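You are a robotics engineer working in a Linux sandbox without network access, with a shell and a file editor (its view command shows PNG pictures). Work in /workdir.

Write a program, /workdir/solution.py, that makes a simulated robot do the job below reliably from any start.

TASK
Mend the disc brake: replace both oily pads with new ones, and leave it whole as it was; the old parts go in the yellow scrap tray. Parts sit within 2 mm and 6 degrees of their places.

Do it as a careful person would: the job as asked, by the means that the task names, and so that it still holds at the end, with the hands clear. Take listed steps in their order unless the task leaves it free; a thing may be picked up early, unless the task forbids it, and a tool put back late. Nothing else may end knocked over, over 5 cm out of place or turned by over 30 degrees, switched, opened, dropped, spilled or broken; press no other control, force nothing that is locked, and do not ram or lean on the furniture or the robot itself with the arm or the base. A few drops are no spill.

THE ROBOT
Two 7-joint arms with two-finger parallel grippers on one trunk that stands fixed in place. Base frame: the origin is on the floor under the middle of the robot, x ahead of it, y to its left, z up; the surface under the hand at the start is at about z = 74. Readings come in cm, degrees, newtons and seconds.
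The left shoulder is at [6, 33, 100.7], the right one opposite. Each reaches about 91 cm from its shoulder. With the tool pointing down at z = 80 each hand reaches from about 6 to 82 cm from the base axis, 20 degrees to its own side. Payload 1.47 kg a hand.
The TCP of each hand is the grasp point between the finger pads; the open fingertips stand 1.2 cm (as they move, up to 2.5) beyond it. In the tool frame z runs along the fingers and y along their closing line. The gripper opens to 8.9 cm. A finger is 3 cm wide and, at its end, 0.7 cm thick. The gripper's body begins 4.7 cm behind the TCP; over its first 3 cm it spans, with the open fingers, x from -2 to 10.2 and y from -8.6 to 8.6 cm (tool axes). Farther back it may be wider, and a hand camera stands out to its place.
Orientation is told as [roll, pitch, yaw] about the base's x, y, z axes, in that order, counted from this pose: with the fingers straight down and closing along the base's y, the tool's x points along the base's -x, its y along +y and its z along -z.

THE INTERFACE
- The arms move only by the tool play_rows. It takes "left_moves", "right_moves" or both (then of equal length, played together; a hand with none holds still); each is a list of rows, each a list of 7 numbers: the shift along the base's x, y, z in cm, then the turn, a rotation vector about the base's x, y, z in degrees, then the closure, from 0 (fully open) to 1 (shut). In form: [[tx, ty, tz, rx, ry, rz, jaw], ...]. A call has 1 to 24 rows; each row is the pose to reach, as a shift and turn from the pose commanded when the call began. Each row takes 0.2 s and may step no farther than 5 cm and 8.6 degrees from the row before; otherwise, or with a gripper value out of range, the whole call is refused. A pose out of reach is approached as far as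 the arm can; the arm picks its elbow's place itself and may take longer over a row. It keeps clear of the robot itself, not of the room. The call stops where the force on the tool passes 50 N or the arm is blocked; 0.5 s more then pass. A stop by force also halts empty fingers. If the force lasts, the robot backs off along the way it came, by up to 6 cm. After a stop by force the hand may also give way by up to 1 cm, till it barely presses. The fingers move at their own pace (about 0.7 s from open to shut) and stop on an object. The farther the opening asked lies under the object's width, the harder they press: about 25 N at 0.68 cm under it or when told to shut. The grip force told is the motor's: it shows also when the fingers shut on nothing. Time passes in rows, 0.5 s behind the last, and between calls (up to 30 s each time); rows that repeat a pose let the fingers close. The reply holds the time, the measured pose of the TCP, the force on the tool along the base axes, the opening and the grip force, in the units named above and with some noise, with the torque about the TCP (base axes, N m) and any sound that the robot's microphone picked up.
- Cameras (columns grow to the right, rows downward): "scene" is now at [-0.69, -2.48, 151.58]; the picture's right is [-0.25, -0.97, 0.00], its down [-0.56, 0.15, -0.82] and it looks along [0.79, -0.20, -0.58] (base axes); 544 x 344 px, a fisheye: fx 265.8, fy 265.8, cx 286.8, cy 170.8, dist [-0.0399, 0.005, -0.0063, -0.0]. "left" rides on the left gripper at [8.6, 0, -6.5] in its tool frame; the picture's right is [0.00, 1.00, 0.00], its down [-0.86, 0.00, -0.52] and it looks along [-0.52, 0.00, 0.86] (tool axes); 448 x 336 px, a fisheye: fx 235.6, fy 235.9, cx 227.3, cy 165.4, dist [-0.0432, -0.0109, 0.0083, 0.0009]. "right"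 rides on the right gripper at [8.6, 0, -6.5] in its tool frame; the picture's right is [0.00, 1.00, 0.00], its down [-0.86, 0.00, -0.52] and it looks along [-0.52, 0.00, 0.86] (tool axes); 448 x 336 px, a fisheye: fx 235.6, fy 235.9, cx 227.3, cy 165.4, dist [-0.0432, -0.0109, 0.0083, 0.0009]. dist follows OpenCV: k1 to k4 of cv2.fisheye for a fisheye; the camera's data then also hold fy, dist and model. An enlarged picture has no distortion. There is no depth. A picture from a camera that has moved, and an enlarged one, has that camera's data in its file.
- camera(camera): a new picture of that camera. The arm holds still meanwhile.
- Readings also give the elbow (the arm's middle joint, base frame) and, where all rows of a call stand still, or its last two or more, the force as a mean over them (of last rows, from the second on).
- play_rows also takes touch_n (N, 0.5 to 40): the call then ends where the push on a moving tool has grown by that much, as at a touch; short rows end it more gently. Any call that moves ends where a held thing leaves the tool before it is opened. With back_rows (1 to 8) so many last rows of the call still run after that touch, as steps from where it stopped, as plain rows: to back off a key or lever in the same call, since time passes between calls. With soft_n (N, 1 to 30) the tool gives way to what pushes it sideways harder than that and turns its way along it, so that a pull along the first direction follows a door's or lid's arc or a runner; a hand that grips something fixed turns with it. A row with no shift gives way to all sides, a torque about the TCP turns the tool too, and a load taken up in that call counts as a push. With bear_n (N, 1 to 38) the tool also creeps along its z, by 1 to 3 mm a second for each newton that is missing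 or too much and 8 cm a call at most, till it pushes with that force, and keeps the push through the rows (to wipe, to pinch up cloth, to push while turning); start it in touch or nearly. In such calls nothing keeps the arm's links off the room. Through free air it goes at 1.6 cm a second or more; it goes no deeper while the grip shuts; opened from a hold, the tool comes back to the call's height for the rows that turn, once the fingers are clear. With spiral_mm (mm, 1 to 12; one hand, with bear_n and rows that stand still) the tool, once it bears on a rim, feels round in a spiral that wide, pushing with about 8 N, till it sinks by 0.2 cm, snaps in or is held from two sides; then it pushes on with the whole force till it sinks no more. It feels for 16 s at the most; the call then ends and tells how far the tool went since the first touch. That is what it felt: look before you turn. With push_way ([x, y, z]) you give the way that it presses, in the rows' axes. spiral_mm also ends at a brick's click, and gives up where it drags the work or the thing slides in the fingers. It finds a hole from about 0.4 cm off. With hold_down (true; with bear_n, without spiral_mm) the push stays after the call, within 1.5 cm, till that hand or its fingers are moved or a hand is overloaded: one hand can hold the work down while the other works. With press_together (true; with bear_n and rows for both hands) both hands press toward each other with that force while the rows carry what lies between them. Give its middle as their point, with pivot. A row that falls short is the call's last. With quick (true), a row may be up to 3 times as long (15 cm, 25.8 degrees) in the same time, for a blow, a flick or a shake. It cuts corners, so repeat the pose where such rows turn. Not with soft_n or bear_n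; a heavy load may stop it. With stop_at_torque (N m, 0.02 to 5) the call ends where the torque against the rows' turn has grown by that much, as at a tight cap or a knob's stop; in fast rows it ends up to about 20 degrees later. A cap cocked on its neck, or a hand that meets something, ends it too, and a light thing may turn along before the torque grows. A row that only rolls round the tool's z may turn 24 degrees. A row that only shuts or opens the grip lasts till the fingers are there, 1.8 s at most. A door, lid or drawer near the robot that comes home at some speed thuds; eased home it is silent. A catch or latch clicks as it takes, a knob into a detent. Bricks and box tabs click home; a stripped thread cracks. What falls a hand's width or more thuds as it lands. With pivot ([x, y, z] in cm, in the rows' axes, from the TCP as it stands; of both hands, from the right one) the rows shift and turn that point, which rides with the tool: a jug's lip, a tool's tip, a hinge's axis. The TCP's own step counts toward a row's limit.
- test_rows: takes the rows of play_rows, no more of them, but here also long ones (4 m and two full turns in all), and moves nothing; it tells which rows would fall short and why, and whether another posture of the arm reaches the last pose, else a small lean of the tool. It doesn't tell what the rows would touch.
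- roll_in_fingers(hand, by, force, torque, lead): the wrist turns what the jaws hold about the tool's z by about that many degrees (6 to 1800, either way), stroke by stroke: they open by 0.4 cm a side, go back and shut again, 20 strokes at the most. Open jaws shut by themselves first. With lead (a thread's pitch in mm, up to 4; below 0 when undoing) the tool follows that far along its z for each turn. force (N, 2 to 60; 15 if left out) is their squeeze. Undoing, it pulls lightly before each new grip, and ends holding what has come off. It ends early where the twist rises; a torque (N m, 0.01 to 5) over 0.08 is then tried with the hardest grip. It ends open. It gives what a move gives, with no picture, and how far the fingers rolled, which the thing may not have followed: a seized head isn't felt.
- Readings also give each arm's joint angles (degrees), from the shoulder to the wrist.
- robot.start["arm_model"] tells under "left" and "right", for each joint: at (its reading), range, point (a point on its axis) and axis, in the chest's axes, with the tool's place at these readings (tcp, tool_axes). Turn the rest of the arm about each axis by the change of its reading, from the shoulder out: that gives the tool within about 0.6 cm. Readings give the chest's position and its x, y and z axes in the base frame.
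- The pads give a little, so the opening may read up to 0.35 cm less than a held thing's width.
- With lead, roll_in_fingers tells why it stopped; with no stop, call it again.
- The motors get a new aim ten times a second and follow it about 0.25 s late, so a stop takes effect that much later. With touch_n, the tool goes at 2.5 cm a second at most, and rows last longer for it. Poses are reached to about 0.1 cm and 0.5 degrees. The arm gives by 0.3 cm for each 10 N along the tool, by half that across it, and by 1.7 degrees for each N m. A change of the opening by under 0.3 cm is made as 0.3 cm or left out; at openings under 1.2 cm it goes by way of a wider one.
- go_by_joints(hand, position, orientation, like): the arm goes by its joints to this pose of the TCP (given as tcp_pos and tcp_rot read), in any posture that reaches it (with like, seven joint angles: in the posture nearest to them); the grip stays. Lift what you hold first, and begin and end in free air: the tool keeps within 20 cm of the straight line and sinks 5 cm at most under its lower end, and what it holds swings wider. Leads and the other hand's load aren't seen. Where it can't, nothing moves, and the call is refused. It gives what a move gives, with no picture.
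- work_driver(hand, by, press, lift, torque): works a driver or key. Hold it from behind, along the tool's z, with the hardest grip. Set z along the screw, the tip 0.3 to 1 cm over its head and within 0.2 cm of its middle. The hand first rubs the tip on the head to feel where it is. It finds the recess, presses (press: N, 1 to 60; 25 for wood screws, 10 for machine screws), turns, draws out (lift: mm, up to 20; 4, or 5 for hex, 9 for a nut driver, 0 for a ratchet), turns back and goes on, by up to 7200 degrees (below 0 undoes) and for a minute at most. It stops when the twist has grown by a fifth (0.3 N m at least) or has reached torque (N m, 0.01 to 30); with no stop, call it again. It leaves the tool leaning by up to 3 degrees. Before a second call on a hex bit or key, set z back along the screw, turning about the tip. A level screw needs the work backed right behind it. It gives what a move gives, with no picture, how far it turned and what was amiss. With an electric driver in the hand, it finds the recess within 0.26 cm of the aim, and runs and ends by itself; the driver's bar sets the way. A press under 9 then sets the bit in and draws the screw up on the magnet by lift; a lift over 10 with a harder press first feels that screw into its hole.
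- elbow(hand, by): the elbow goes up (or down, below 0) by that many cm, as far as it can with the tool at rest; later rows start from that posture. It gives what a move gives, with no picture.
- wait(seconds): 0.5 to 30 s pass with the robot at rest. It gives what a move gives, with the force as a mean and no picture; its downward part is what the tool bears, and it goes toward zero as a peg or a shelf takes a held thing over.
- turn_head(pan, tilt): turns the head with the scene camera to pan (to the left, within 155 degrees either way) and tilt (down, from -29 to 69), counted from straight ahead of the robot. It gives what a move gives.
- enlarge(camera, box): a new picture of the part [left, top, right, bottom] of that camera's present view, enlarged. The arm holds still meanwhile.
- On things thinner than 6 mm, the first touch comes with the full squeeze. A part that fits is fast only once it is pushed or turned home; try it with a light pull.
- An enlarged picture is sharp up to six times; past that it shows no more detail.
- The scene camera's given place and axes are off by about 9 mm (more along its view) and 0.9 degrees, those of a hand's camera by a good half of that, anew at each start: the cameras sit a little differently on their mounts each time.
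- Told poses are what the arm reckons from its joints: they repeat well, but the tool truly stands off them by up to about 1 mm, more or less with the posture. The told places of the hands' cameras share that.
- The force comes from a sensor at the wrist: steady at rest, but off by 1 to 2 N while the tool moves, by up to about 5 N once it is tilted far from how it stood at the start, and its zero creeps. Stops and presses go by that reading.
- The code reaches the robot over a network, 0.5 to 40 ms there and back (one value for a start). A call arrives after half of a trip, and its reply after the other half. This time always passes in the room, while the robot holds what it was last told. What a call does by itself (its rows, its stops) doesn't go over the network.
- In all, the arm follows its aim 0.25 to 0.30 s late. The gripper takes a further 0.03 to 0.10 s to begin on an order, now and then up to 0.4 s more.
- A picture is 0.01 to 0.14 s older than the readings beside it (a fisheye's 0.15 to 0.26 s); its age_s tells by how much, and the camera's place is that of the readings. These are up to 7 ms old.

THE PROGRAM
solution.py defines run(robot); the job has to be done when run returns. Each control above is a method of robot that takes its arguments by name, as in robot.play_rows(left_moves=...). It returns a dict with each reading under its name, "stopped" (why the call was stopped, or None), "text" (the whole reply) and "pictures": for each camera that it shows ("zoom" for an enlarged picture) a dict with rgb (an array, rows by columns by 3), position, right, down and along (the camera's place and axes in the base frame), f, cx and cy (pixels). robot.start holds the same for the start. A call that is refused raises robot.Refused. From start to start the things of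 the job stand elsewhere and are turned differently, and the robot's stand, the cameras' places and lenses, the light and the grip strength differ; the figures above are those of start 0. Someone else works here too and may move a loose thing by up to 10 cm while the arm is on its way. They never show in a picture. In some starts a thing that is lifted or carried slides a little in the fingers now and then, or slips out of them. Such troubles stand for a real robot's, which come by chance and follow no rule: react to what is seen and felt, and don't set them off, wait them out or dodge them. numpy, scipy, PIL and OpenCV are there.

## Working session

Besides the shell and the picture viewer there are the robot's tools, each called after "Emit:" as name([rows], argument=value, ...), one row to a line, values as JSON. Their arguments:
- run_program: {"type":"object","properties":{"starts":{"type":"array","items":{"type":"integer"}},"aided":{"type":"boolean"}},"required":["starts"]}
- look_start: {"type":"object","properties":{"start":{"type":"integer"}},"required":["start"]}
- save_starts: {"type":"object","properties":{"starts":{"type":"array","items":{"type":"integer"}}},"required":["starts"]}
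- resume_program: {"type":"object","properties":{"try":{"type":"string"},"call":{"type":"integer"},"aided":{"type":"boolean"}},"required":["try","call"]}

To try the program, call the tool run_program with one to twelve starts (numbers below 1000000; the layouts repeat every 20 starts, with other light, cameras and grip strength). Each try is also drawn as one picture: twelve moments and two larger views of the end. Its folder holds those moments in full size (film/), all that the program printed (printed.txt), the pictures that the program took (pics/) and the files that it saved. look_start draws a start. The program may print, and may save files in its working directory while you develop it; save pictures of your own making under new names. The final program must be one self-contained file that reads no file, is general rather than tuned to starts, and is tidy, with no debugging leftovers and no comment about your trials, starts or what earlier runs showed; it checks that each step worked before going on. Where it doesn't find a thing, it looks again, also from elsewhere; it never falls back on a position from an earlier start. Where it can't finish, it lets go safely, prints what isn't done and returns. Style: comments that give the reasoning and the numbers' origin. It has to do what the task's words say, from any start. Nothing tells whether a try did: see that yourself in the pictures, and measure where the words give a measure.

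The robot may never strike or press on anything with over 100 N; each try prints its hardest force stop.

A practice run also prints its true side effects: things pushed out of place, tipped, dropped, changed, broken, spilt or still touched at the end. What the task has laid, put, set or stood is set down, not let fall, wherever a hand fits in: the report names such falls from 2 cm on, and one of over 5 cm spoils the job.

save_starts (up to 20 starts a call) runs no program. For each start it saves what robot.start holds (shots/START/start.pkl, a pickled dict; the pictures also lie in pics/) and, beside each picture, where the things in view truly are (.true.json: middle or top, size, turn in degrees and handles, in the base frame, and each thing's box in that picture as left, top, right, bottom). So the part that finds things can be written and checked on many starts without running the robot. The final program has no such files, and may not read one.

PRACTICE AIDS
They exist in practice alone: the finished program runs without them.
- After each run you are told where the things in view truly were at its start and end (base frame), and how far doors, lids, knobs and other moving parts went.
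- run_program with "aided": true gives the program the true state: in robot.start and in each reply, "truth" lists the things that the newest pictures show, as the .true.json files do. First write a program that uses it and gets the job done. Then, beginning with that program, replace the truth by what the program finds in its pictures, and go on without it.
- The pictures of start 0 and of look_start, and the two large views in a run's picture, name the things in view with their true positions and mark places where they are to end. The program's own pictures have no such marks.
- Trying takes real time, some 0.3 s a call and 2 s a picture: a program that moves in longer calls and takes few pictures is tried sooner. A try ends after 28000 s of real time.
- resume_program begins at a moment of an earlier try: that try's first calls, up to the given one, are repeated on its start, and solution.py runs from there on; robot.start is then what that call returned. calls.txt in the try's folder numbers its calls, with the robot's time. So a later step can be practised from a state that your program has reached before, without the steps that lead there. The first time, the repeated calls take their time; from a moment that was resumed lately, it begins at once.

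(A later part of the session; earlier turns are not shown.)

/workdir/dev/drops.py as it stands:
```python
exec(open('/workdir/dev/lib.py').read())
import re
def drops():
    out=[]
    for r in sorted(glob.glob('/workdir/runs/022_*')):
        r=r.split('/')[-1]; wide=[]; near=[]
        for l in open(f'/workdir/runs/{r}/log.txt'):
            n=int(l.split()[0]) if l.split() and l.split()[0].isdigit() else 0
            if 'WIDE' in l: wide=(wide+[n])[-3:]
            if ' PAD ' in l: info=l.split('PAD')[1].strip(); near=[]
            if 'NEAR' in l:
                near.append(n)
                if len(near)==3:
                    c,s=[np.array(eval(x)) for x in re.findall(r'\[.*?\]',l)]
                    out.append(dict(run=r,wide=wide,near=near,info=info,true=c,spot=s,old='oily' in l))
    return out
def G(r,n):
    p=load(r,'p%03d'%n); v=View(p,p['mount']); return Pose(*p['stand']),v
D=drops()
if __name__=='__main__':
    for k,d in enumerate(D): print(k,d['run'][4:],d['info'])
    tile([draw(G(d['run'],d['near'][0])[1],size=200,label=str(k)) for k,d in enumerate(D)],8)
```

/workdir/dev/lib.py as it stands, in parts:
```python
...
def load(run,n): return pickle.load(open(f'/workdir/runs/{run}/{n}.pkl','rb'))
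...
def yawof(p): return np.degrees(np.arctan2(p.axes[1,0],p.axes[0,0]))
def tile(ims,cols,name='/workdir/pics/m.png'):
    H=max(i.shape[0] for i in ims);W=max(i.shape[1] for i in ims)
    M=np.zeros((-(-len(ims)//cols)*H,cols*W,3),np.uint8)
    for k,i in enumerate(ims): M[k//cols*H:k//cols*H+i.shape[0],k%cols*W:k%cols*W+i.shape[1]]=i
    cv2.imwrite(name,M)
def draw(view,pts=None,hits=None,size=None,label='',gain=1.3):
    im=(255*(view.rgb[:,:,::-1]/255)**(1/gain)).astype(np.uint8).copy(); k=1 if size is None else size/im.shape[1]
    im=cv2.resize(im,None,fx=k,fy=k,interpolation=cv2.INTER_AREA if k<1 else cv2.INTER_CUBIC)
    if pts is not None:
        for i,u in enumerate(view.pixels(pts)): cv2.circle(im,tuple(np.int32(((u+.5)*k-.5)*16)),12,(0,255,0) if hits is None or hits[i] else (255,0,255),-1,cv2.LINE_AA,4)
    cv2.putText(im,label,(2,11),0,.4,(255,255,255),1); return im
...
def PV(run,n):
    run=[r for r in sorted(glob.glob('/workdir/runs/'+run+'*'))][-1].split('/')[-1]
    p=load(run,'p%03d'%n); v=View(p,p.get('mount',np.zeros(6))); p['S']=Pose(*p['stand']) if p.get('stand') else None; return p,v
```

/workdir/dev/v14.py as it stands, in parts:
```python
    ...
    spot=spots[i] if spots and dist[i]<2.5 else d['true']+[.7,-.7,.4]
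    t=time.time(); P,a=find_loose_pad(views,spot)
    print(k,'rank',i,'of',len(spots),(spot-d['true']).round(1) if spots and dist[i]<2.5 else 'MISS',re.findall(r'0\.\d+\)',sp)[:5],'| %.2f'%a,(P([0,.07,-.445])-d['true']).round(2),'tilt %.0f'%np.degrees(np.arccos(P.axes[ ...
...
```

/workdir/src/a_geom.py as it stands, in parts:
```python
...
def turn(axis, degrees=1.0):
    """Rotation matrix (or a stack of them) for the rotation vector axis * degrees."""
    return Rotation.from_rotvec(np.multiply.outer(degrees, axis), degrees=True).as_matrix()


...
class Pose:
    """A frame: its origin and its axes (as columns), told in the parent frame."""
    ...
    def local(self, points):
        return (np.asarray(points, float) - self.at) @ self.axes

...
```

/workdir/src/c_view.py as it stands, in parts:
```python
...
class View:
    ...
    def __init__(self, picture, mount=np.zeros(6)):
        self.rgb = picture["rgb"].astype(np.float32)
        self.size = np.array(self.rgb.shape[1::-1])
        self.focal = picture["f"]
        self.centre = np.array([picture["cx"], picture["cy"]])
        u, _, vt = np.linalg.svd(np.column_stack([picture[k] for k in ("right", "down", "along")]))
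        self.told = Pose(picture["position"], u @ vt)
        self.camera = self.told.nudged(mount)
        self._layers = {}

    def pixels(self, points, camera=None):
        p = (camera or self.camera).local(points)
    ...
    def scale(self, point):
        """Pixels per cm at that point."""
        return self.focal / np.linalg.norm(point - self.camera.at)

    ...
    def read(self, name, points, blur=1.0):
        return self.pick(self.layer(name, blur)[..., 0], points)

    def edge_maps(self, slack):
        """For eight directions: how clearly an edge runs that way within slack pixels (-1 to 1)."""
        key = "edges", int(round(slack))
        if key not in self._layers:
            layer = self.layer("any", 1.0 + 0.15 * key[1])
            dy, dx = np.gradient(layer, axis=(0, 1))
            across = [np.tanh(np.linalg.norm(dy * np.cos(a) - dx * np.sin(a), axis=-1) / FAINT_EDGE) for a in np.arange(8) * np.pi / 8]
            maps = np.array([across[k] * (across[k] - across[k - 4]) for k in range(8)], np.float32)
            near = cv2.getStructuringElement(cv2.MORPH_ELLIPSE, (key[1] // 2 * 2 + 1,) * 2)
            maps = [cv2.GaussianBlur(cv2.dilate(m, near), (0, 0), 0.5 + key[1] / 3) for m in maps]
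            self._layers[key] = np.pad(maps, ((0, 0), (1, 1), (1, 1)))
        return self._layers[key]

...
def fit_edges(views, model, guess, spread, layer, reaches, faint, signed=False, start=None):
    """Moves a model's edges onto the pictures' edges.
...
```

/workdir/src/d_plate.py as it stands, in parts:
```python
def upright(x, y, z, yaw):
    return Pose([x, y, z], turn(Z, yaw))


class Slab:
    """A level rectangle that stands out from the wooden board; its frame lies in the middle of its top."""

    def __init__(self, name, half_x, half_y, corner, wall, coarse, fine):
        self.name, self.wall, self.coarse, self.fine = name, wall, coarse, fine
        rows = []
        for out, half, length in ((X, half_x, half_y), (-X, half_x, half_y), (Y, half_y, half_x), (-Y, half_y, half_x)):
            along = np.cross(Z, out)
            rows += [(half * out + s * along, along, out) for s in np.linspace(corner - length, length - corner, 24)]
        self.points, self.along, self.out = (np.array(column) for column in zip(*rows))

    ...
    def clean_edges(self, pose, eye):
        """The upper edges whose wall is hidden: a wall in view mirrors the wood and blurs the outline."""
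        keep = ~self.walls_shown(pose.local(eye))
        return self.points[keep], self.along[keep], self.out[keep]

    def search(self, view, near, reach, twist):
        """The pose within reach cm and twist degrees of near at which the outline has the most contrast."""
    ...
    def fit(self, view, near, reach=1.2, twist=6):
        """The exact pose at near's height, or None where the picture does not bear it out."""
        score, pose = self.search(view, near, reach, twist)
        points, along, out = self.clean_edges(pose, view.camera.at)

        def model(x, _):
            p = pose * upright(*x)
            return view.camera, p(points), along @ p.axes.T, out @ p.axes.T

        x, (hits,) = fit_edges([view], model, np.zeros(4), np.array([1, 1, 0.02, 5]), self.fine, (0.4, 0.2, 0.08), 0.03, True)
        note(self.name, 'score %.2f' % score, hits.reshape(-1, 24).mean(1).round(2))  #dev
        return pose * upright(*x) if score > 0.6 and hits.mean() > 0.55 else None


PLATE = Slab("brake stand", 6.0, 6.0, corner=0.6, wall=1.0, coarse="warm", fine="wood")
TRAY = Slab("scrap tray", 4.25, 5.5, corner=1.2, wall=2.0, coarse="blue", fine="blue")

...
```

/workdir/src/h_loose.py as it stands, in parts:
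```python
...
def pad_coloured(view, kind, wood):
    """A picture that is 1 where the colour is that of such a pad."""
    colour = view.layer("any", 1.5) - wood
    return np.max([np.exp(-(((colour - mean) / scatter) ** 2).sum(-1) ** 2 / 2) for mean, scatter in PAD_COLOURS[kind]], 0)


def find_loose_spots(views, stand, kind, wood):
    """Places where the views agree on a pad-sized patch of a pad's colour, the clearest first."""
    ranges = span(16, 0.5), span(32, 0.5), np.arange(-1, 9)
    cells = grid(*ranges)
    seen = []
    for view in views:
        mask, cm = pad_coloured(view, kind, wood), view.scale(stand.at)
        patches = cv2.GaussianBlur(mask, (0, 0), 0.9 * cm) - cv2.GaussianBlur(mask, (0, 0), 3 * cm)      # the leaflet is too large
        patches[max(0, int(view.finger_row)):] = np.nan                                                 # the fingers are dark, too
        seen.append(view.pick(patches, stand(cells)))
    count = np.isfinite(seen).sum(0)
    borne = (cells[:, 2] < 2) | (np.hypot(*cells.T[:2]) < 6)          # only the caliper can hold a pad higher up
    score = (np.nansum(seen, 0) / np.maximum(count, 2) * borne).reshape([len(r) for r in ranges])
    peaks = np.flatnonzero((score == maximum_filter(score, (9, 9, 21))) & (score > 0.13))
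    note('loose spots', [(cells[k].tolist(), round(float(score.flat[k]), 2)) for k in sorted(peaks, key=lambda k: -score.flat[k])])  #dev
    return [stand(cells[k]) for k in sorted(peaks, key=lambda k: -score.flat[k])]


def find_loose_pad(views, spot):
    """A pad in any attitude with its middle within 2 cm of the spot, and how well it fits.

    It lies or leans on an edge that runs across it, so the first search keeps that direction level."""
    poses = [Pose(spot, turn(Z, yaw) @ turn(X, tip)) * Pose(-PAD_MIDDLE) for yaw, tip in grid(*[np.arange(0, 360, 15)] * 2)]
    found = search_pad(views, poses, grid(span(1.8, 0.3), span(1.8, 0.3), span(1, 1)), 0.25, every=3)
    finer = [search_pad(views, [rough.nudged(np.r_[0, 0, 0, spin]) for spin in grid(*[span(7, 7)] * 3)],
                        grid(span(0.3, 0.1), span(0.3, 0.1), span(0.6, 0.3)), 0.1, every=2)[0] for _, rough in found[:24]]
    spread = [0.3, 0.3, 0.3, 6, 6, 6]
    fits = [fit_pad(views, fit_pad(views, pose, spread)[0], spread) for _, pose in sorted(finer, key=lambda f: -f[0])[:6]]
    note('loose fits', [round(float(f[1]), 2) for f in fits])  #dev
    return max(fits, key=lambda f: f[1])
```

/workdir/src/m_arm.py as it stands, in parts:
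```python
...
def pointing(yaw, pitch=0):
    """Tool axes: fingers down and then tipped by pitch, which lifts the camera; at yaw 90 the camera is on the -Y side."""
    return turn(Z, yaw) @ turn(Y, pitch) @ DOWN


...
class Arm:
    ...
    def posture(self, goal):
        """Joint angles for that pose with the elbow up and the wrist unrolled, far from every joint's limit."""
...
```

View /workdir/pics/m.png

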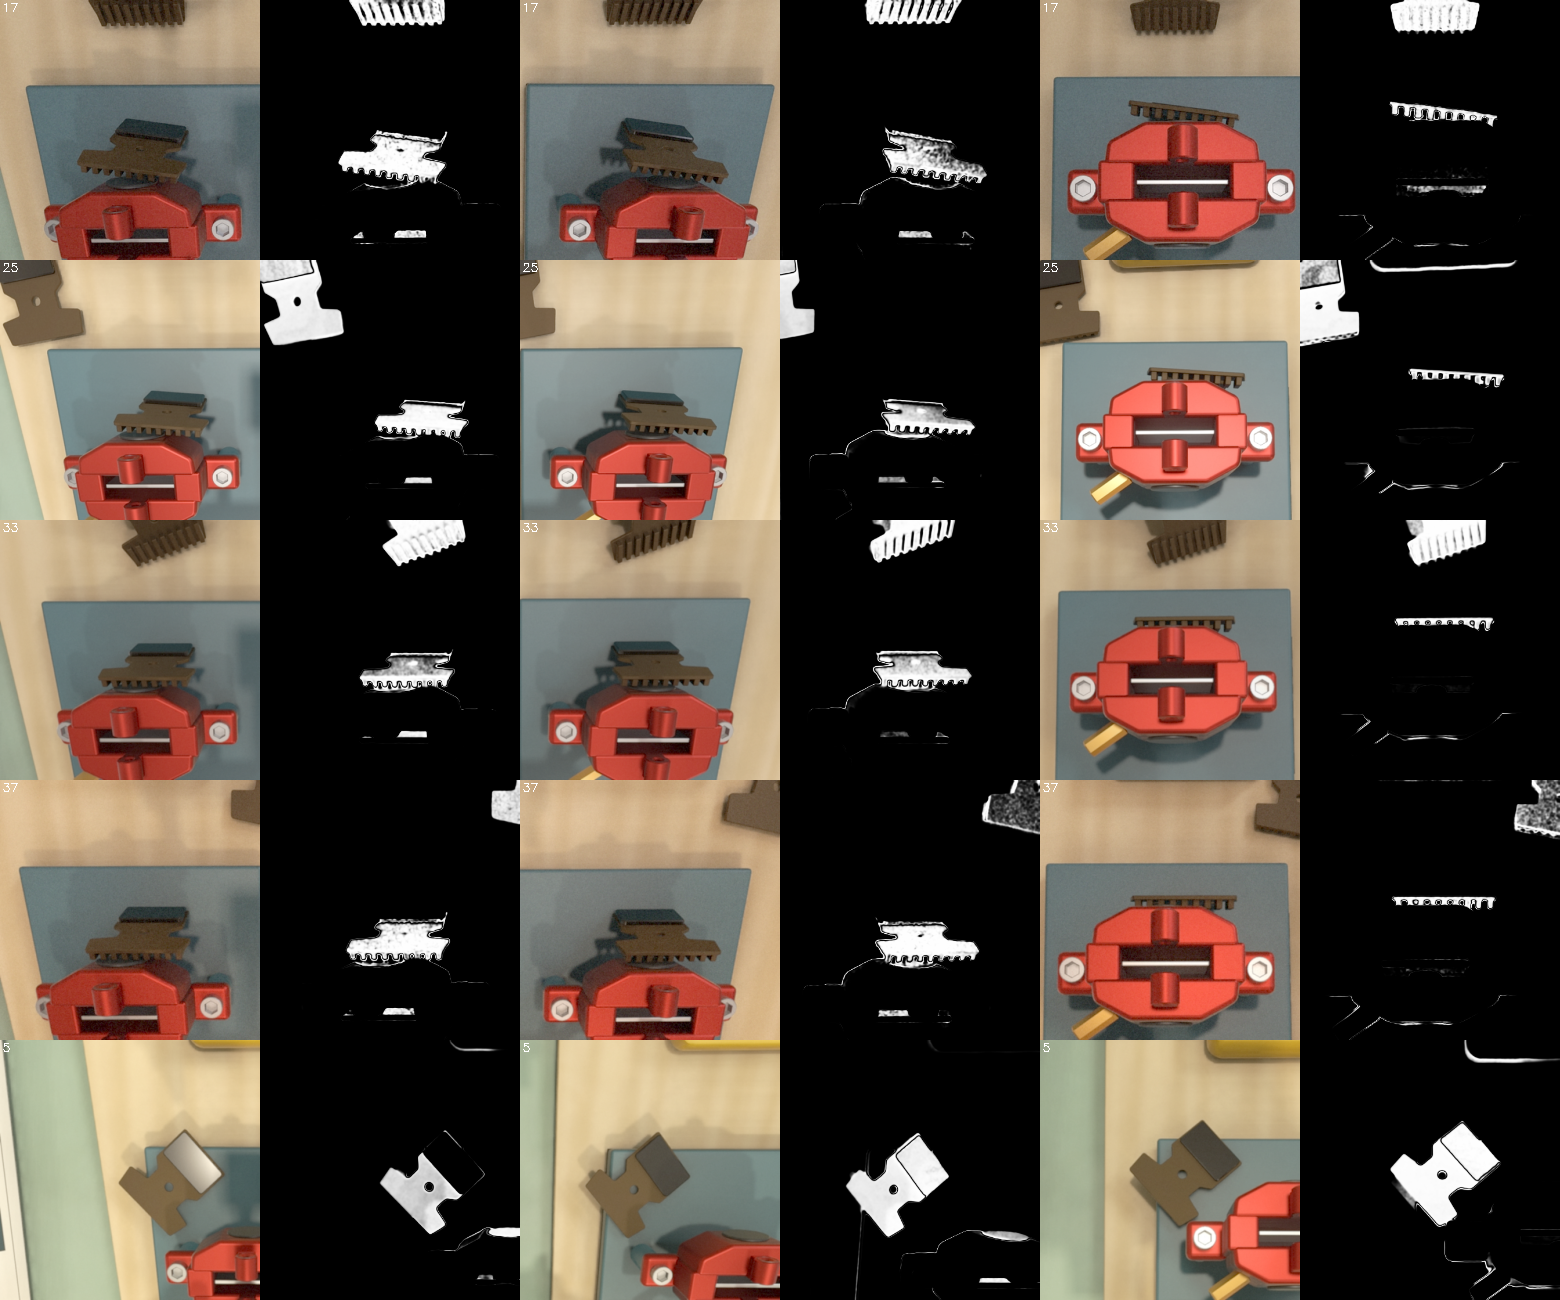

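```bash
cd /workdir; python3 - <<'E'
import re
p='src/c_view.py'; s=open(p).read()
s=s.replace("""        self._layers = {}

    def pixels""","""        self.focus = 1.0                 # or a picture of weights, to count only the edges of some parts
        self._layers = {}

    def pixels""")
s=s.replace("maps = np.array([across[k] * (across[k] - across[k - 4]) for k in range(8)], np.float32)","maps = np.array([self.focus * across[k] * (across[k] - across[k - 4]) for k in range(8)], np.float32)")
open(p,'w').write(s)
p='src/h_loose.py'; s=open(p).read()
s=s.replace("def find_loose_pad(views, spot):","def find_loose_pad(views, spot, kind, wood):")
s=s.replace("""    poses = [Pose(spot, turn(Z, yaw)""","""    for view in views:
        near = cv2.GaussianBlur(pad_coloured(view, kind, wood), (0, 0), 0.2 * view.scale(spot))
        view.focus = np.clip(near / 0.15, 0.3, 1)
    poses = [Pose(spot, turn(Z, yaw)""")
open(p,'w').write(s)
p='dev/v14.py'; s=open(p).read()
s=s.replace("find_loose_pad(views,spot)","find_loose_pad(views,spot,'oily' if d['old'] else 'new',wood)")
open(p,'w').write(s)
E
(python3 dev/v14.py 0 2 > /tmp/a.txt &  python3 dev/v14.py 1 2 > /tmp/b.txt; wait); cat /tmp/a.txt /tmp/b.txt | sort -n | cut -d'|' -f1,2 | sed 's/rank.*|/|/'
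```

```text
0 | 0.79 [ 0.13 -0.01 -0.05] tilt 94 95 [0.79, 0.79, 0.65, 0.78, 0.64, 0.65] 14s
1 | 0.68 [ 0.17  0.01 -0.13] tilt 11 11 [0.68, 0.68, 0.27, 0.35, 0.29, 0.41] 14s
2 | 0.58 [ 0.17 -0.04 -0.1 ] tilt 63 65 [0.55, 0.55, 0.53, 0.53, 0.58, 0.53] 11s
3 | 0.68 [0.16 0.03 0.03] tilt 107 107 [0.68, 0.59, 0.68, 0.67, 0.42, 0.38] 12s
4 | 0.82 [-0.07  0.14  0.08] tilt 94 95 [0.8, 0.76, 0.82, 0.76, 0.77, 0.76] 11s
5 | 0.81 [-0.05  0.12 -0.37] tilt 85 85 [0.8, 0.8, 0.8, 0.81, 0.78, 0.78] 11s
6 | 0.60 [-0.12  0.1  -0.21] tilt 64 65 [0.59, 0.58, 0.59, 0.6, 0.43, 0.37] 15s
7 | 0.70 [-0.03  0.11  0.05] tilt 106 105 [0.7, 0.7, 0.7, 0.69, 0.51, 0.44] 14s
8 | 0.77 [-0.03 -0.05 -0.11] tilt 86 85 [0.75, 0.76, 0.75, 0.75, 0.75, 0.77] 10s
9 | 0.86 [0.04 0.09 0.08] tilt 100 99 [0.86, 0.86, 0.86, 0.73, 0.73, 0.74] 11s
10 | 0.84 [0.06 0.04 0.18] tilt 96 95 [0.81, 0.83, 0.84, 0.84, 0.83, 0.72] 14s
11 | 0.66 [ 0.1   0.03 -0.02] tilt 105 104 [0.64, 0.64, 0.66, 0.62, 0.49, 0.4] 12s
12 | 0.58 [-0.14  0.06  0.07] tilt 136 136 [0.58, 0.43, 0.43, 0.42, 0.52, 0.33] 13s
13 | 0.74 [-0.21 -0.05  0.04] tilt 19 20 [0.74, 0.74, 0.36, 0.24, 0.36, 0.43] 13s
14 | 0.60 [-0.15 -0.08 -0.11] tilt 64 65 [0.58, 0.58, 0.56, 0.6, 0.59, 0.35] 11s
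15 | 0.80 [-0.11  0.07 -0.2 ] tilt 84 85 [0.77, 0.78, 0.78, 0.78, 0.8, 0.4] 10s
16 | 0.68 [ 0.24 -0.02  0.01] tilt 137 136 [0.54, 0.67, 0.54, 0.68, 0.52, 0.42] 12s
17 | 0.66 [ 0.13 -0.02  0.05] tilt 15 15 [0.64, 0.66, 0.47, 0.46, 0.47, 0.51] 12s
18 | 0.86 [ 0.14 -0.04  0.15] tilt 96 95 [0.86, 0.86, 0.86, 0.86, 0.82, 0.86] 11s
19 | 0.76 [ 0.11 -0.03 -0.32] tilt 85 85 [0.76, 0.76, 0.75, 0.75, 0.7, 0.7] 9s
20 | 0.77 [-0.08  0.14  0.03] tilt 95 95 [0.77, 0.77, 0.61, 0.67, 0.6, 0.63] 11s
21 | 0.75 [-0.14  0.15 -0.06] tilt 19 20 [0.75, 0.36, 0.58, 0.75, 0.3, 0.36] 12s
22 | 0.86 [-0.11  0.1   0.13] tilt 95 95 [0.85, 0.85, 0.86, 0.85, 0.85, 0.81] 13s
23 | 0.79 [-0.1   0.18 -0.33] tilt 86 85 [0.79, 0.76, 0.76, 0.76, 0.76, 0.75] 10s
24 | 0.72 [-0.1  -0.07 -0.29] tilt 87 85 [0.72, 0.72, 0.72, 0.72, 0.72, 0.72] 11s
25 | 0.75 [-0.14 -0.05 -0.17] tilt 9 9 [0.75, 0.75, 0.72, 0.75, 0.36, 0.5] 13s
26 | 0.60 [-0.1  -0.12 -0.32] tilt 64 65 [0.58, 0.55, 0.6, 0.58, 0.43, 0.42] 12s
27 | 0.74 [-0.1  -0.05 -0.01] tilt 107 106 [0.73, 0.74, 0.72, 0.7, 0.46, 0.46] 10s
28 | 0.79 [-0.12  0.14  0.06] tilt 121 121 [0.79, 0.74, 0.78, 0.57, 0.56, 0.56] 10s
29 | 0.80 [-0.13  0.09 -0.07] tilt 96 95 [0.8, 0.8, 0.8, 0.8, 0.63, 0.63] 11s
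30 | 0.86 [-0.1   0.14  0.13] tilt 95 95 [0.86, 0.85, 0.85, 0.85, 0.85, 0.75] 11s
31 | 0.76 [-0.12  0.11 -0.12] tilt 83 85 [0.76, 0.75, 0.75, 0.75, 0.73, 0.74] 10s
32 | 0.68 [-0.13 -0.03 -0.32] tilt 137 136 [0.54, 0.65, 0.53, 0.68, 0.36, 0.37] 12s
33 | 0.72 [-0.14 -0.03 -0.32] tilt 11 11 [0.37, 0.5, 0.72, 0.38, 0.55, 0.44] 12s
34 | 0.83 [-0.13 -0.05  0.  ] tilt 96 95 [0.83, 0.82, 0.83, 0.72, 0.82, 0.72] 11s
35 | 0.69 [-0.09 -0.05 -0.09] tilt 106 106 [0.69, 0.69, 0.69, 0.4, 0.61, 0.51] 11s
36 | 0.76 [-0.03  0.13 -0.2 ] tilt 85 85 [0.75, 0.76, 0.76, 0.75, 0.75, 0.62] 10s
37 | 0.47 [-0.22  0.99 -0.21] tilt 172 14 [0.43, 0.42, 0.47, 0.45, 0.44, 0.45] 12s
38 | 0.83 [-0.08  0.12  0.12] tilt 96 95 [0.83, 0.83, 0.82, 0.74, 0.74, 0.74] 9s
39 | 0.70 [-0.08  0.21 -0.1 ] tilt 180 180 [0.7, 0.69, 0.44, 0.55, 0.41, 0.36] 8s
```

```bash
cd /workdir; cat > dev/k1.py <<'E'
exec(open('/workdir/dev/lib.py').read()); exec(open('/workdir/src/m_arm.py').read())
class R: start=pickle.load(open('/workdir/runs/021_start3/start.pkl','rb'))
print(R.start['arm_model']['left']['range'])
for name in ('left','right'):
  a=Arm(R,name)
  for at in ([45,10*a.side,77],[55,-10*a.side,77],[40,25*a.side,77]):
    for yaw in range(-180,180,45):
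        t=time.time(); print(name,at,yaw,a.posture(Pose(at,pointing(yaw,0))).round(),'%.2f'%(time.time()-t))
E
python3 dev/k1.py | head -26; sed -n 1,200p runs/021_start3/log.txt | grep -v creep | sed -n 20,90p | cut -c1-170
```

```text
[[-175.0, 175.0], [-116.0, 118.0], [-175.0, 175.0], [-3.0, 181.0], [-175.0, 175.0], [-95.0, 178.0], [-175.0, 175.0]]
left [45, 10, 77] -180 [ 54.  18. -23. 132.  14.  31.  21.] 0.06
left [45, 10, 77] -135 [ 54.  19. -23. 132.  14.  32.  66.] 0.14
left [45, 10, 77] -90 [ 74.  24. -43. 131.  29.  35. 100.] 0.15
left [45, 10, 77] -45 [ -28.   33.   58.  129.  -45.   41. -163.] 0.09
left [45, 10, 77] 0 [  41.   17.  -10.  132.    6.   31. -154.] 0.15
left [45, 10, 77] 45 [  53.   18.  -22.  132.   13.   31. -114.] 0.07
left [45, 10, 77] 90 [ 53.  18. -22. 132.  13.  31. -69.] 0.03
left [45, 10, 77] 135 [ 54.  18. -22. 132.  13.  31. -24.] 0.05
left [55, -10, 77] -180 [ 56.  51. -22.  77.  21.  55.  30.] 0.05
left [55, -10, 77] -135 [ 57.  51. -22.  77.  21.  55.  75.] 0.14
left [55, -10, 77] -90 [  -6.   72.   72.   96.  -90.   67. -163.] 0.08
left [55, -10, 77] -45 [  13.   58.   43.   76.  -41.   62. -163.] 0.07
left [55, -10, 77] 0 [  55.   51.  -20.   77.   19.   55. -149.] 0.15
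left [55, -10, 77] 45 [  56.   51.  -21.   77.   20.   55. -104.] 0.12
left [55, -10, 77] 90 [ 56.  51. -21.  77.  20.  55. -59.] 0.06
left [55, -10, 77] 135 [ 56.  51. -21.  77.  20.  55. -15.] 0.07
left [40, 25, 77] -180 [ 38.   2. -24. 154.   2.  24.  12.] 0.06
left [40, 25, 77] -135 [ 38.   2. -24. 154.   2.  24.  57.] 0.07
left [40, 25, 77] -90 [ 38.   2. -24. 154.   2.  24. 102.] 0.12
left [40, 25, 77] -45 [ -78.   52.   86.  148.  -70.   56. -163.] 0.06
left [40, 25, 77] 0 [ -30.    3.   43.  154.   -5.   24. -163.] 0.11
left [40, 25, 77] 45 [  37.    2.  -24.  154.    2.   24. -123.] 0.06
left [40, 25, 77] 90 [ 38.   2. -24. 154.   2.  24. -78.] 0.05
left [40, 25, 77] 135 [ 38.   2. -24. 154.   2.  24. -33.] 0.08
right [45, -10, 77] -180 [ 54.  18. -23. 132.  14.  31.  21.] 0.06
 78  94.1    ! play_rows  ['heard: pop']
 78  94.1 drawn [-0.1 -0.1  0.1] 0.95
 83 101.0 == scrap the first old pad
 87 105.2 brake stand score 1.00 [1. 1. 1. 1.]
 87 105.2    stand err left [-0.03 -0.12 -0.03] yaw -0.4 (-90) [50.6, 1.9, 78.8]
 88 105.2 seat -1 [-0.03 -0.09 -0.03] [-3.4   0.95 -0.3 ] 0.75
 91 109.5 grip left 4.15 [0.1 0.1 0.2]
 95 113.6 scrap tray score 1.00 [0.62 0.54 0.67 0.62]
 96 113.6 tray [ 49.47 -14.64  76.83] [np.float64(0.0), np.float64(0.01)]
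 99 117.3 held [-1.08 -0.    5.04] [-0.35  0.17  0.17] 0.77
 99 117.3    pad err [-0.04 -0.05 -0.1 ] rel [-0.01  0.07 -0.07] oily pad 45 88.0
109 128.8 scrap tray score 1.00 [0.54 0.46 0.5  0.38]
112 131.9 scrap tray score 1.00 [1.   0.   0.   0.83]
114 134.3 scrap tray score 1.00 [1.   1.   0.04]
116 136.4 scrap tray score 1.00 [1. 1. 0.]
117 136.4 tray [ 49.21 -14.9   76.86] [np.float64(13.67), np.float64(0.0)]
117 136.4 == scrap the second old pad
121 139.6 brake stand score 1.00 [1. 1. 1. 1.]
121 139.6    stand err left [-0.02 -0.11 -0.06] yaw -0.4 (-90) [50.6, 1.9, 78.8]
122 139.6 seat 1 [-0.04 -0.12 -0.06] [-3.69  0.53  0.2 ] 0.86
125 144.2 grip left 4.15 [0.4 0.2 0.2]
129 148.6 scrap tray score 1.00 [1. 0. 1. 0.]
132 151.6 scrap tray score 1.00 [1. 0. 1. 0.]
134 154.1 scrap tray score 1.00 [1.   1.   0.17]
136 156.1 scrap tray score 1.00 [1. 1. 0.]
137 156.1 tray [ 49.2  -14.89  76.83] [np.float64(13.780000000000001), np.float64(0.0)]
140 160.4 held [0.   0.   4.99] [ 0.87 -0.34  0.08] 0.71
140 160.4    pad err [-0.04 -0.08 -0.08] rel [-0.02  0.04 -0.02] oily pad 45 -90.0
150 172.9 scrap tray score 1.00 [1. 0. 1. 0.]
153 176.0 scrap tray score 1.00 [0. 1. 1. 0.]
155 179.3 scrap tray score 1.00 [1.   1.   0.29]
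157 181.4 scrap tray score 1.00 [1. 1. 0.]
158 181.4 tray [ 49.48 -14.94  76.83] [np.float64(13.38), np.float64(12.92)]
158 181.4 == fit the first new pad
161 185.4 spots [[-0.0, 17.2, 0.0], [0.2, 11.4, 0.0]]
163 186.8 standing [0.65, 0.55, 0.55, 0.51, 0.54, 0.47, 0.47, 0.36]
163 186.8 new pad [-0.16 11.11  1.78] 0.92
163 186.8    pad err [-0.1  -0.17 -0.08] rel [-0.07 -0.06 -0.02] new silver pad 1 90.0
166 191.7 grip left 4.15 [ 0.  -0.1  0.2]
170 196.0 brake stand score 1.00 [1. 1. 1. 1.]
170 196.0    stand err left [-0.07 -0.12 -0.13] yaw -0.5 (-90) [50.6, 1.9, 78.8]
171 196.0 held [-0.17  0.04  4.96] [-0.79 -0.64  0.32] 0.93
171 196.0    pad err [-0.07 -0.11 -0.08] rel [0.01 0.01 0.05] new silver pad 1 90.0
173 197.6 held [-0.14  0.04  4.93] [0.08 0.02 0.16] 0.90
173 197.6    pad err [ 0.   -0.13 -0.05] rel [ 0.08 -0.01  0.08] new silver pad 0 90.0
193 217.7 pad stopped at 0.03 [-1.3  1.4  6.2] [ 7.  7. -1.]
199 225.2 brake stand score 1.00 [1. 1. 1. 1.]
199 225.2    stand err left [ 0.   -0.04 -0.1 ] yaw -0.4 (-90) [50.6, 1.9, 78.8]
200 225.2 seat -1 [-0.04  0.09  0.11] [ 0.53  0.75 -0.14] 0.89
200 225.2 == fit the second new pad
203 227.6 spots [[-0.0, 17.2, 0.0], [0.2, 11.2, 0.0]]
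205 229.1 standing [0.35, 0.35, 0.34, 0.32, 0.23, 0.28, 0.27, 0.23]
205 229.1 new pad [0.15 9.82 1.82] 0.28
205 229.1    pad err [ 0.32 -7.26 -0.08] rel [ 0.32 -7.23  0.02] new silver pad 1 -90.0
207 230.9 standing [0.61, 0.51, 0.51, 0.41, 0.5, 0.42, 0.47, 0.3]
207 230.9 new pad [-0.19 17.12  1.78] 0.82
207 230.9    pad err [ 0.04  0.04 -0.12] rel [ 0.04  0.08 -0.02] new silver pad 1 -90.0
210 235.7 grip left 4.15 [0.  0.  0.1]
214 240.4 brake stand score 1.00 [1. 1. 1. 1.]
214 240.4    stand err left [-0.06 -0.14 -0.09] yaw -0.5 (-90) [50.6, 1.9, 78.8]
215 240.4 held [ 1.06 -0.    4.87] [ 0.18 -0.12 -0.12] 0.84
215 240.4    pad err [ 0.02 -0.07 -0.11] rel [ 0.07  0.07 -0.03] new silver pad 0 -90.0
217 241.9 held [ 1.07 -0.01  4.86] [-0.05 -0.24 -0.04] 0.82
217 241.9    pad err [ 0.02 -0.07 -0.07] rel [0.08 0.07 0.02] new silver pad 0 -90.0
237 262.1 pad stopped at -0.01 [-3.1  2.3  7.1] [ 4.  2. -4.]
243 267.9 brake stand score 1.00 [1. 1. 1. 1.]
243 267.9    stand err left [ 0.   -0.14 -0.09] yaw -0.4 (-90) [50.6, 1.9, 78.8]
244 267.9 seat 1 [ 0.04  0.03 -0.03] [ 1.71 -0.74  0.04] 0.78
244 267.9 == put the pin back
245 267.9 brake stand score 1.00 [1. 1. 1. 1.]
245 267.9    stand err left [ 0.   -0.14 -0.08] yaw -0.5 (-90) [50.6, 1.9, 78.8]
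```

```bash
cd /workdir; cat > dev/v16.py <<'E'
exec(open('/workdir/dev/lib.py').read())
ims=[]
for n in (95,109,112,114,129,150):
    p,v=PV('021_start3',n); t=[t for t in p['truth'] if t['name']=='yellow scrap tray'][0]
    near=Pose([*t['centre'][:2],p['S'].at[2]+.95],p['S'].axes)
    score,pose=TRAY.search(v,near,1.2,6); pts,al,out=TRAY.clean_edges(pose,v.camera.at)
    def model(x,_):
        q=pose*upright(*x); return v.camera,q(pts),al@q.axes.T,out@q.axes.T
    x,(h,)=fit_edges([v],model,np.zeros(4),np.array([1,1,.02,5]),'blue',(.4,.2,.08),.03,True)
    P=pose*upright(*x); print(n,t['centre'],P.at,h.mean(),P.local(v.camera.at))
    ims.append(draw(v,P(pts),h,size=520,label=str(n)))
tile(ims,3)
E
python3 dev/v16.py; grep -h "scrap tray score" runs/021_*/log.txt | awk '{$1="";$2="";print}' | sort | uniq -c | sort -rn | head -30
```

```text
95 [49.6, -14.5, 75.9] [ 49.499 -14.65   76.818] 0.9166666666666666 [ 0.495 -4.595 22.02 ]
109 [49.6, -14.5, 75.9] [ 49.608 -14.816  76.824] 0.75 [ 0.419 -4.683 22.156]
112 [49.6, -14.5, 75.9] [ 49.859 -14.881  76.852] 0.5 [ 0.114 -0.617 32.529]
114 [49.6, -14.5, 75.9] [ 49.182 -14.944  76.863] 0.6666666666666666 [-7.181 -0.705 32.574]
129 [49.6, -14.5, 75.9] [ 49.222 -14.89   76.81 ] 0.5 [ 0.482 -4.896 22.059]
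150 [49.5, -14.6, 75.9] [ 49.542 -14.929  76.798] 0.75 [ 0.087 -4.964 22.121]
      7   scrap tray score 1.00 [1. 1. 1. 1.]
      3   scrap tray score 1.00 [1. 1. 0.]
      3   scrap tray score 1.00 [1. 0. 1. 0.]
      2   scrap tray score 1.00 [1. 1. 1. 0.]
      2   scrap tray score 1.00 [1. 1. 0.96 1. ]
      1   scrap tray score 1.00 [1. 1. 0.92 0. ]
      1   scrap tray score 1.00 [1. 1. 0.83 1. ]
      1   scrap tray score 1.00 [1. 1. 0.29]
      1   scrap tray score 1.00 [1. 1. 0.17]
      1   scrap tray score 1.00 [1. 1. 0.04]
      1   scrap tray score 1.00 [1. 0. 0.75 1. ]
      1   scrap tray score 1.00 [1. 0. 0. 0.83]
      1   scrap tray score 1.00 [0.96 1. 1. 1. ]
      1   scrap tray score 1.00 [0.96 0. 0.67 1. ]
      1   scrap tray score 1.00 [0.92 1. 1. 1. ]
      1   scrap tray score 1.00 [0.62 0.54 0.67 0.62]
      1   scrap tray score 1.00 [0.54 0.46 0.5 0.38]
      1   scrap tray score 1.00 [0. 1. 1. 0.]
```

View /workdir/pics/m.png

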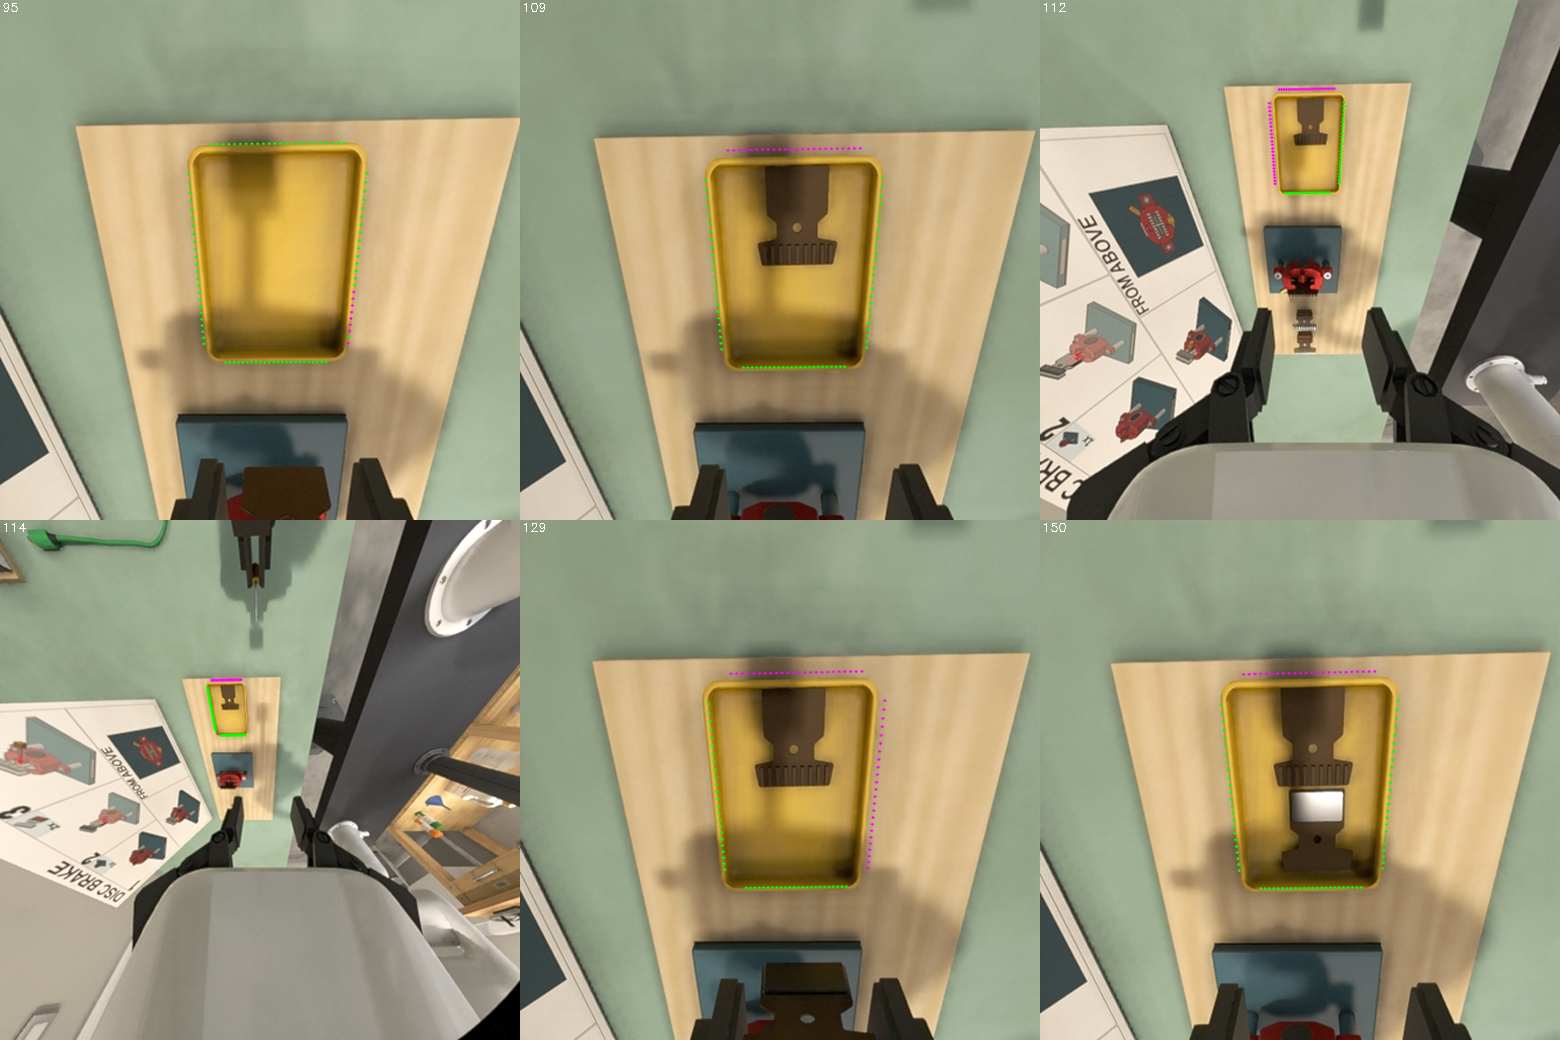

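```bash
cd /workdir; cat > dev/v17.py <<'E'
exec(open('/workdir/dev/lib.py').read())
import re
for r in sorted(glob.glob('/workdir/runs/021_*')):
  r=r.split('/')[-1]
  ns=[int(l.split()[0]) for l in open(f'/workdir/runs/{r}/log.txt') if 'scrap tray score' in l]
  for n in ns:
    p,v=PV(r,n); t=[t for t in p['truth'] if t['name']=='yellow scrap tray'][0]
    near=Pose([*t['centre'][:2],p['S'].at[2]+.95],p['S'].axes)
    if near.local(v.camera.at)[2]>25: continue
    pts,al,out=TRAY.clean_edges(near,v.camera.at)
    def model(x,_):
        q=near*upright(*x[:4]); return v.camera,q(pts+out*[x[4],x[5],0]),al@q.axes.T,out@q.axes.T
    x,(h,)=fit_edges([v],model,np.zeros(6),np.array([1,1,.02,5,1,1]),'blue',(.6,.4,.2,.08),.03,True)
    print(r,n,x.round(2),h.mean().round(2), '%.2f'%(p['S'].at[2]))
E
python3 dev/v17.py
```

```text
021_start12 93 [ 0.17 -0.05 -0.    0.33 -0.1   0.04] 1.0 75.95
021_start13 95 [ 0.01 -0.24 -0.    0.1  -0.13 -0.12] 0.98 75.94
021_start13 109 [-0.09 -0.18 -0.    0.16 -0.14 -0.12] 1.0 75.94
021_start13 122 [-0.17 -0.21 -0.   -0.02 -0.16 -0.15] 0.98 75.99
021_start13 136 [-0.08 -0.18 -0.    0.01 -0.15 -0.13] 0.99 75.99
021_start3 95 [ 0.03 -0.3  -0.    0.28 -0.16 -0.16] 0.99 75.92
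021_start3 109 [ 0.15 -0.19 -0.    0.42 -0.16 -0.15] 0.98 75.92
021_start3 129 [ 0.06 -0.27 -0.    0.39 -0.16 -0.14] 0.98 75.89
021_start3 150 [ 0.04 -0.23 -0.    0.48 -0.29 -0.13] 1.0 75.89
021_start6 95 [-0.01 -0.17 -0.    0.41 -0.13  0.  ] 0.96 75.87
021_start6 109 [-0.21 -0.19 -0.    0.33 -0.   -0.02] 0.99 75.87
021_start6 122 [-0.12 -0.28 -0.    0.4  -0.15 -0.03] 0.97 75.88
021_start6 135 [-0.09 -0.09 -0.    0.55 -0.13 -0.  ] 0.96 75.88
021_start7 95 [ 0.13 -0.17 -0.    0.17 -0.01 -0.01] 0.98 75.89
021_start7 110 [ 0.17 -0.14 -0.    0.12 -0.01 -0.01] 0.99 75.89
021_start7 123 [ 0.08 -0.26 -0.    0.01 -0.02 -0.05] 0.98 75.90
021_start7 136 [ 0.2  -0.11 -0.   -0.02 -0.01 -0.01] 1.0 75.90
021_start8 94 [ 0.05  0.16 -0.    1.32 -0.14 -0.03] 1.0 75.89
021_start8 108 [ 0.09  0.1  -0.    1.31 -0.14 -0.12] 0.98 75.89
021_start8 121 [ 0.07  0.06 -0.    1.2  -0.15 -0.11] 0.97 75.95
021_start8 134 [ 0.11  0.18  0.    1.32 -0.15 -0.04] 0.98 75.95
```

```bash
cd /workdir; grep -h "brake stand score" runs/021_*/log.txt | awk '{$1="";$2="";print}' | sort | uniq -c | sort -rn | tail -12
python3 - <<'E'
p='src/d_plate.py'; s=open(p).read()
s=s.replace("""    def __init__(self, name, half_x, half_y, corner, wall, coarse, fine):
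        self.name, self.wall, self.coarse, self.fine = name, wall, coarse, fine
""","""    def __init__(self, name, half_x, half_y, corner, wall, coarse, fine, sharp):
        self.name, self.wall, self.coarse, self.fine, self.sharp = name, wall, coarse, fine, sharp
        self.half = np.array([half_x, half_y])
""")
s=s.replace("""        x, (hits,) = fit_edges([view], model, np.zeros(4), np.array([1, 1, 0.02, 5]), self.fine, (0.4, 0.2, 0.08), 0.03, True)
""","""        reaches = (0.4, 0.2, 0.08) if self.sharp else (0.7, 0.6)      # a rounded rim shows 0.15 cm wider or narrower with the light
        x, (hits,) = fit_edges([view], model, np.zeros(4), np.array([1, 1, 0.02, 5]), self.fine, reaches, 0.03, True)
""")
s=s.replace("if score > 0.6 and hits.mean() > 0.55 else None","if score > 0.6 and (hits.mean() > 0.55 or not self.sharp) else None")
s=s.replace('coarse="warm", fine="wood")','coarse="warm", fine="wood", sharp=True)')
s=s.replace('TRAY = Slab("scrap tray", 4.25, 5.5, corner=1.2, wall=2.0, coarse="blue", fine="blue")','TRAY = Slab("scrap tray", 4.15, 5.4, corner=1.2, wall=2.0, coarse="blue", fine="blue", sharp=False)')
open(p,'w').write(s)
E
cat > dev/v18.py <<'E'
exec(open('/workdir/dev/lib.py').read())
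rng=np.random.default_rng(0)
for r in sorted(glob.glob('/workdir/runs/021_*')):
  r=r.split('/')[-1]
  ns=[int(l.split()[0]) for l in open(f'/workdir/runs/{r}/log.txt') if 'scrap tray score' in l]
  o=[]
  for n in ns[:6]:
    p,v=PV(r,n); t=[t for t in p['truth'] if t['name']=='yellow scrap tray'][0]
    near=Pose([*t['centre'][:2],p['S'].at[2]+.95],p['S'].axes)
    f=TRAY.fit(v,near*upright(*rng.uniform(-1,1,2),0,3)); o.append((f.at-near.at)[:2].round(2).tolist()+[round(yawof(f),1)] if f else None)
  print(r,o)
E
python3 dev/v18.py
```

```text
      1   brake stand score 0.87 [1. 0.5 1. 1. ]
      1   brake stand score 0.87 [0.54 1. 1. ]
      1   brake stand score 0.87 [0.5 1. 1. ]
      1   brake stand score 0.86 [1. 0.75 0.79 0.67]
      1   brake stand score 0.86 [0.96 0.62 1. 0.75]
      1   brake stand score 0.86 [0.58 1. 1. ]
      1   brake stand score 0.85 [1. 0.62 1. 1. ]
      1   brake stand score 0.84 [1. 0.71 1. 0.62]
      1   brake stand score 0.84 [0.88 0.54 1. 0.67]
      1   brake stand score 0.84 [0.62 1. 1. ]
      1   brake stand score 0.84 [0.5 1. 1. ]
      1   brake stand score 0.80 [0.96 0.54 1. 0.54]
021_start12 [[0.17, -0.18, np.float64(-0.1)]]
021_start13 [[-0.06, -0.23, np.float64(0.2)], [-0.1, -0.17, np.float64(-0.1)], [-0.42, -0.18, np.float64(-0.6)], [-0.31, -0.16, np.float64(-0.4)]]
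021_start3 [[-0.16, -0.21, np.float64(-2.4)], [0.03, -0.16, np.float64(0.1)], [0.16, -0.26, np.float64(0.1)], [-0.32, -0.31, np.float64(-0.2)], [-0.28, -0.2, np.float64(-0.0)], [-0.14, -0.25, np.float64(-0.6)]]
021_start6 [[-0.03, -0.27, np.float64(0.3)], [-0.16, -0.28, np.float64(0.2)], [-0.17, -0.35, np.float64(0.5)], [-0.14, -0.19, np.float64(0.6)]]
021_start7 [[0.26, -0.24, np.float64(-0.1)], [0.28, -0.21, np.float64(0.1)], [0.19, -0.29, np.float64(-0.1)], [0.28, -0.18, np.float64(0.1)]]
021_start8 [[0.06, 0.09, np.float64(-0.1)], [0.09, 0.11, np.float64(0.0)], [0.06, 0.07, np.float64(-0.1)], [0.09, 0.11, np.float64(0.3)]]
```

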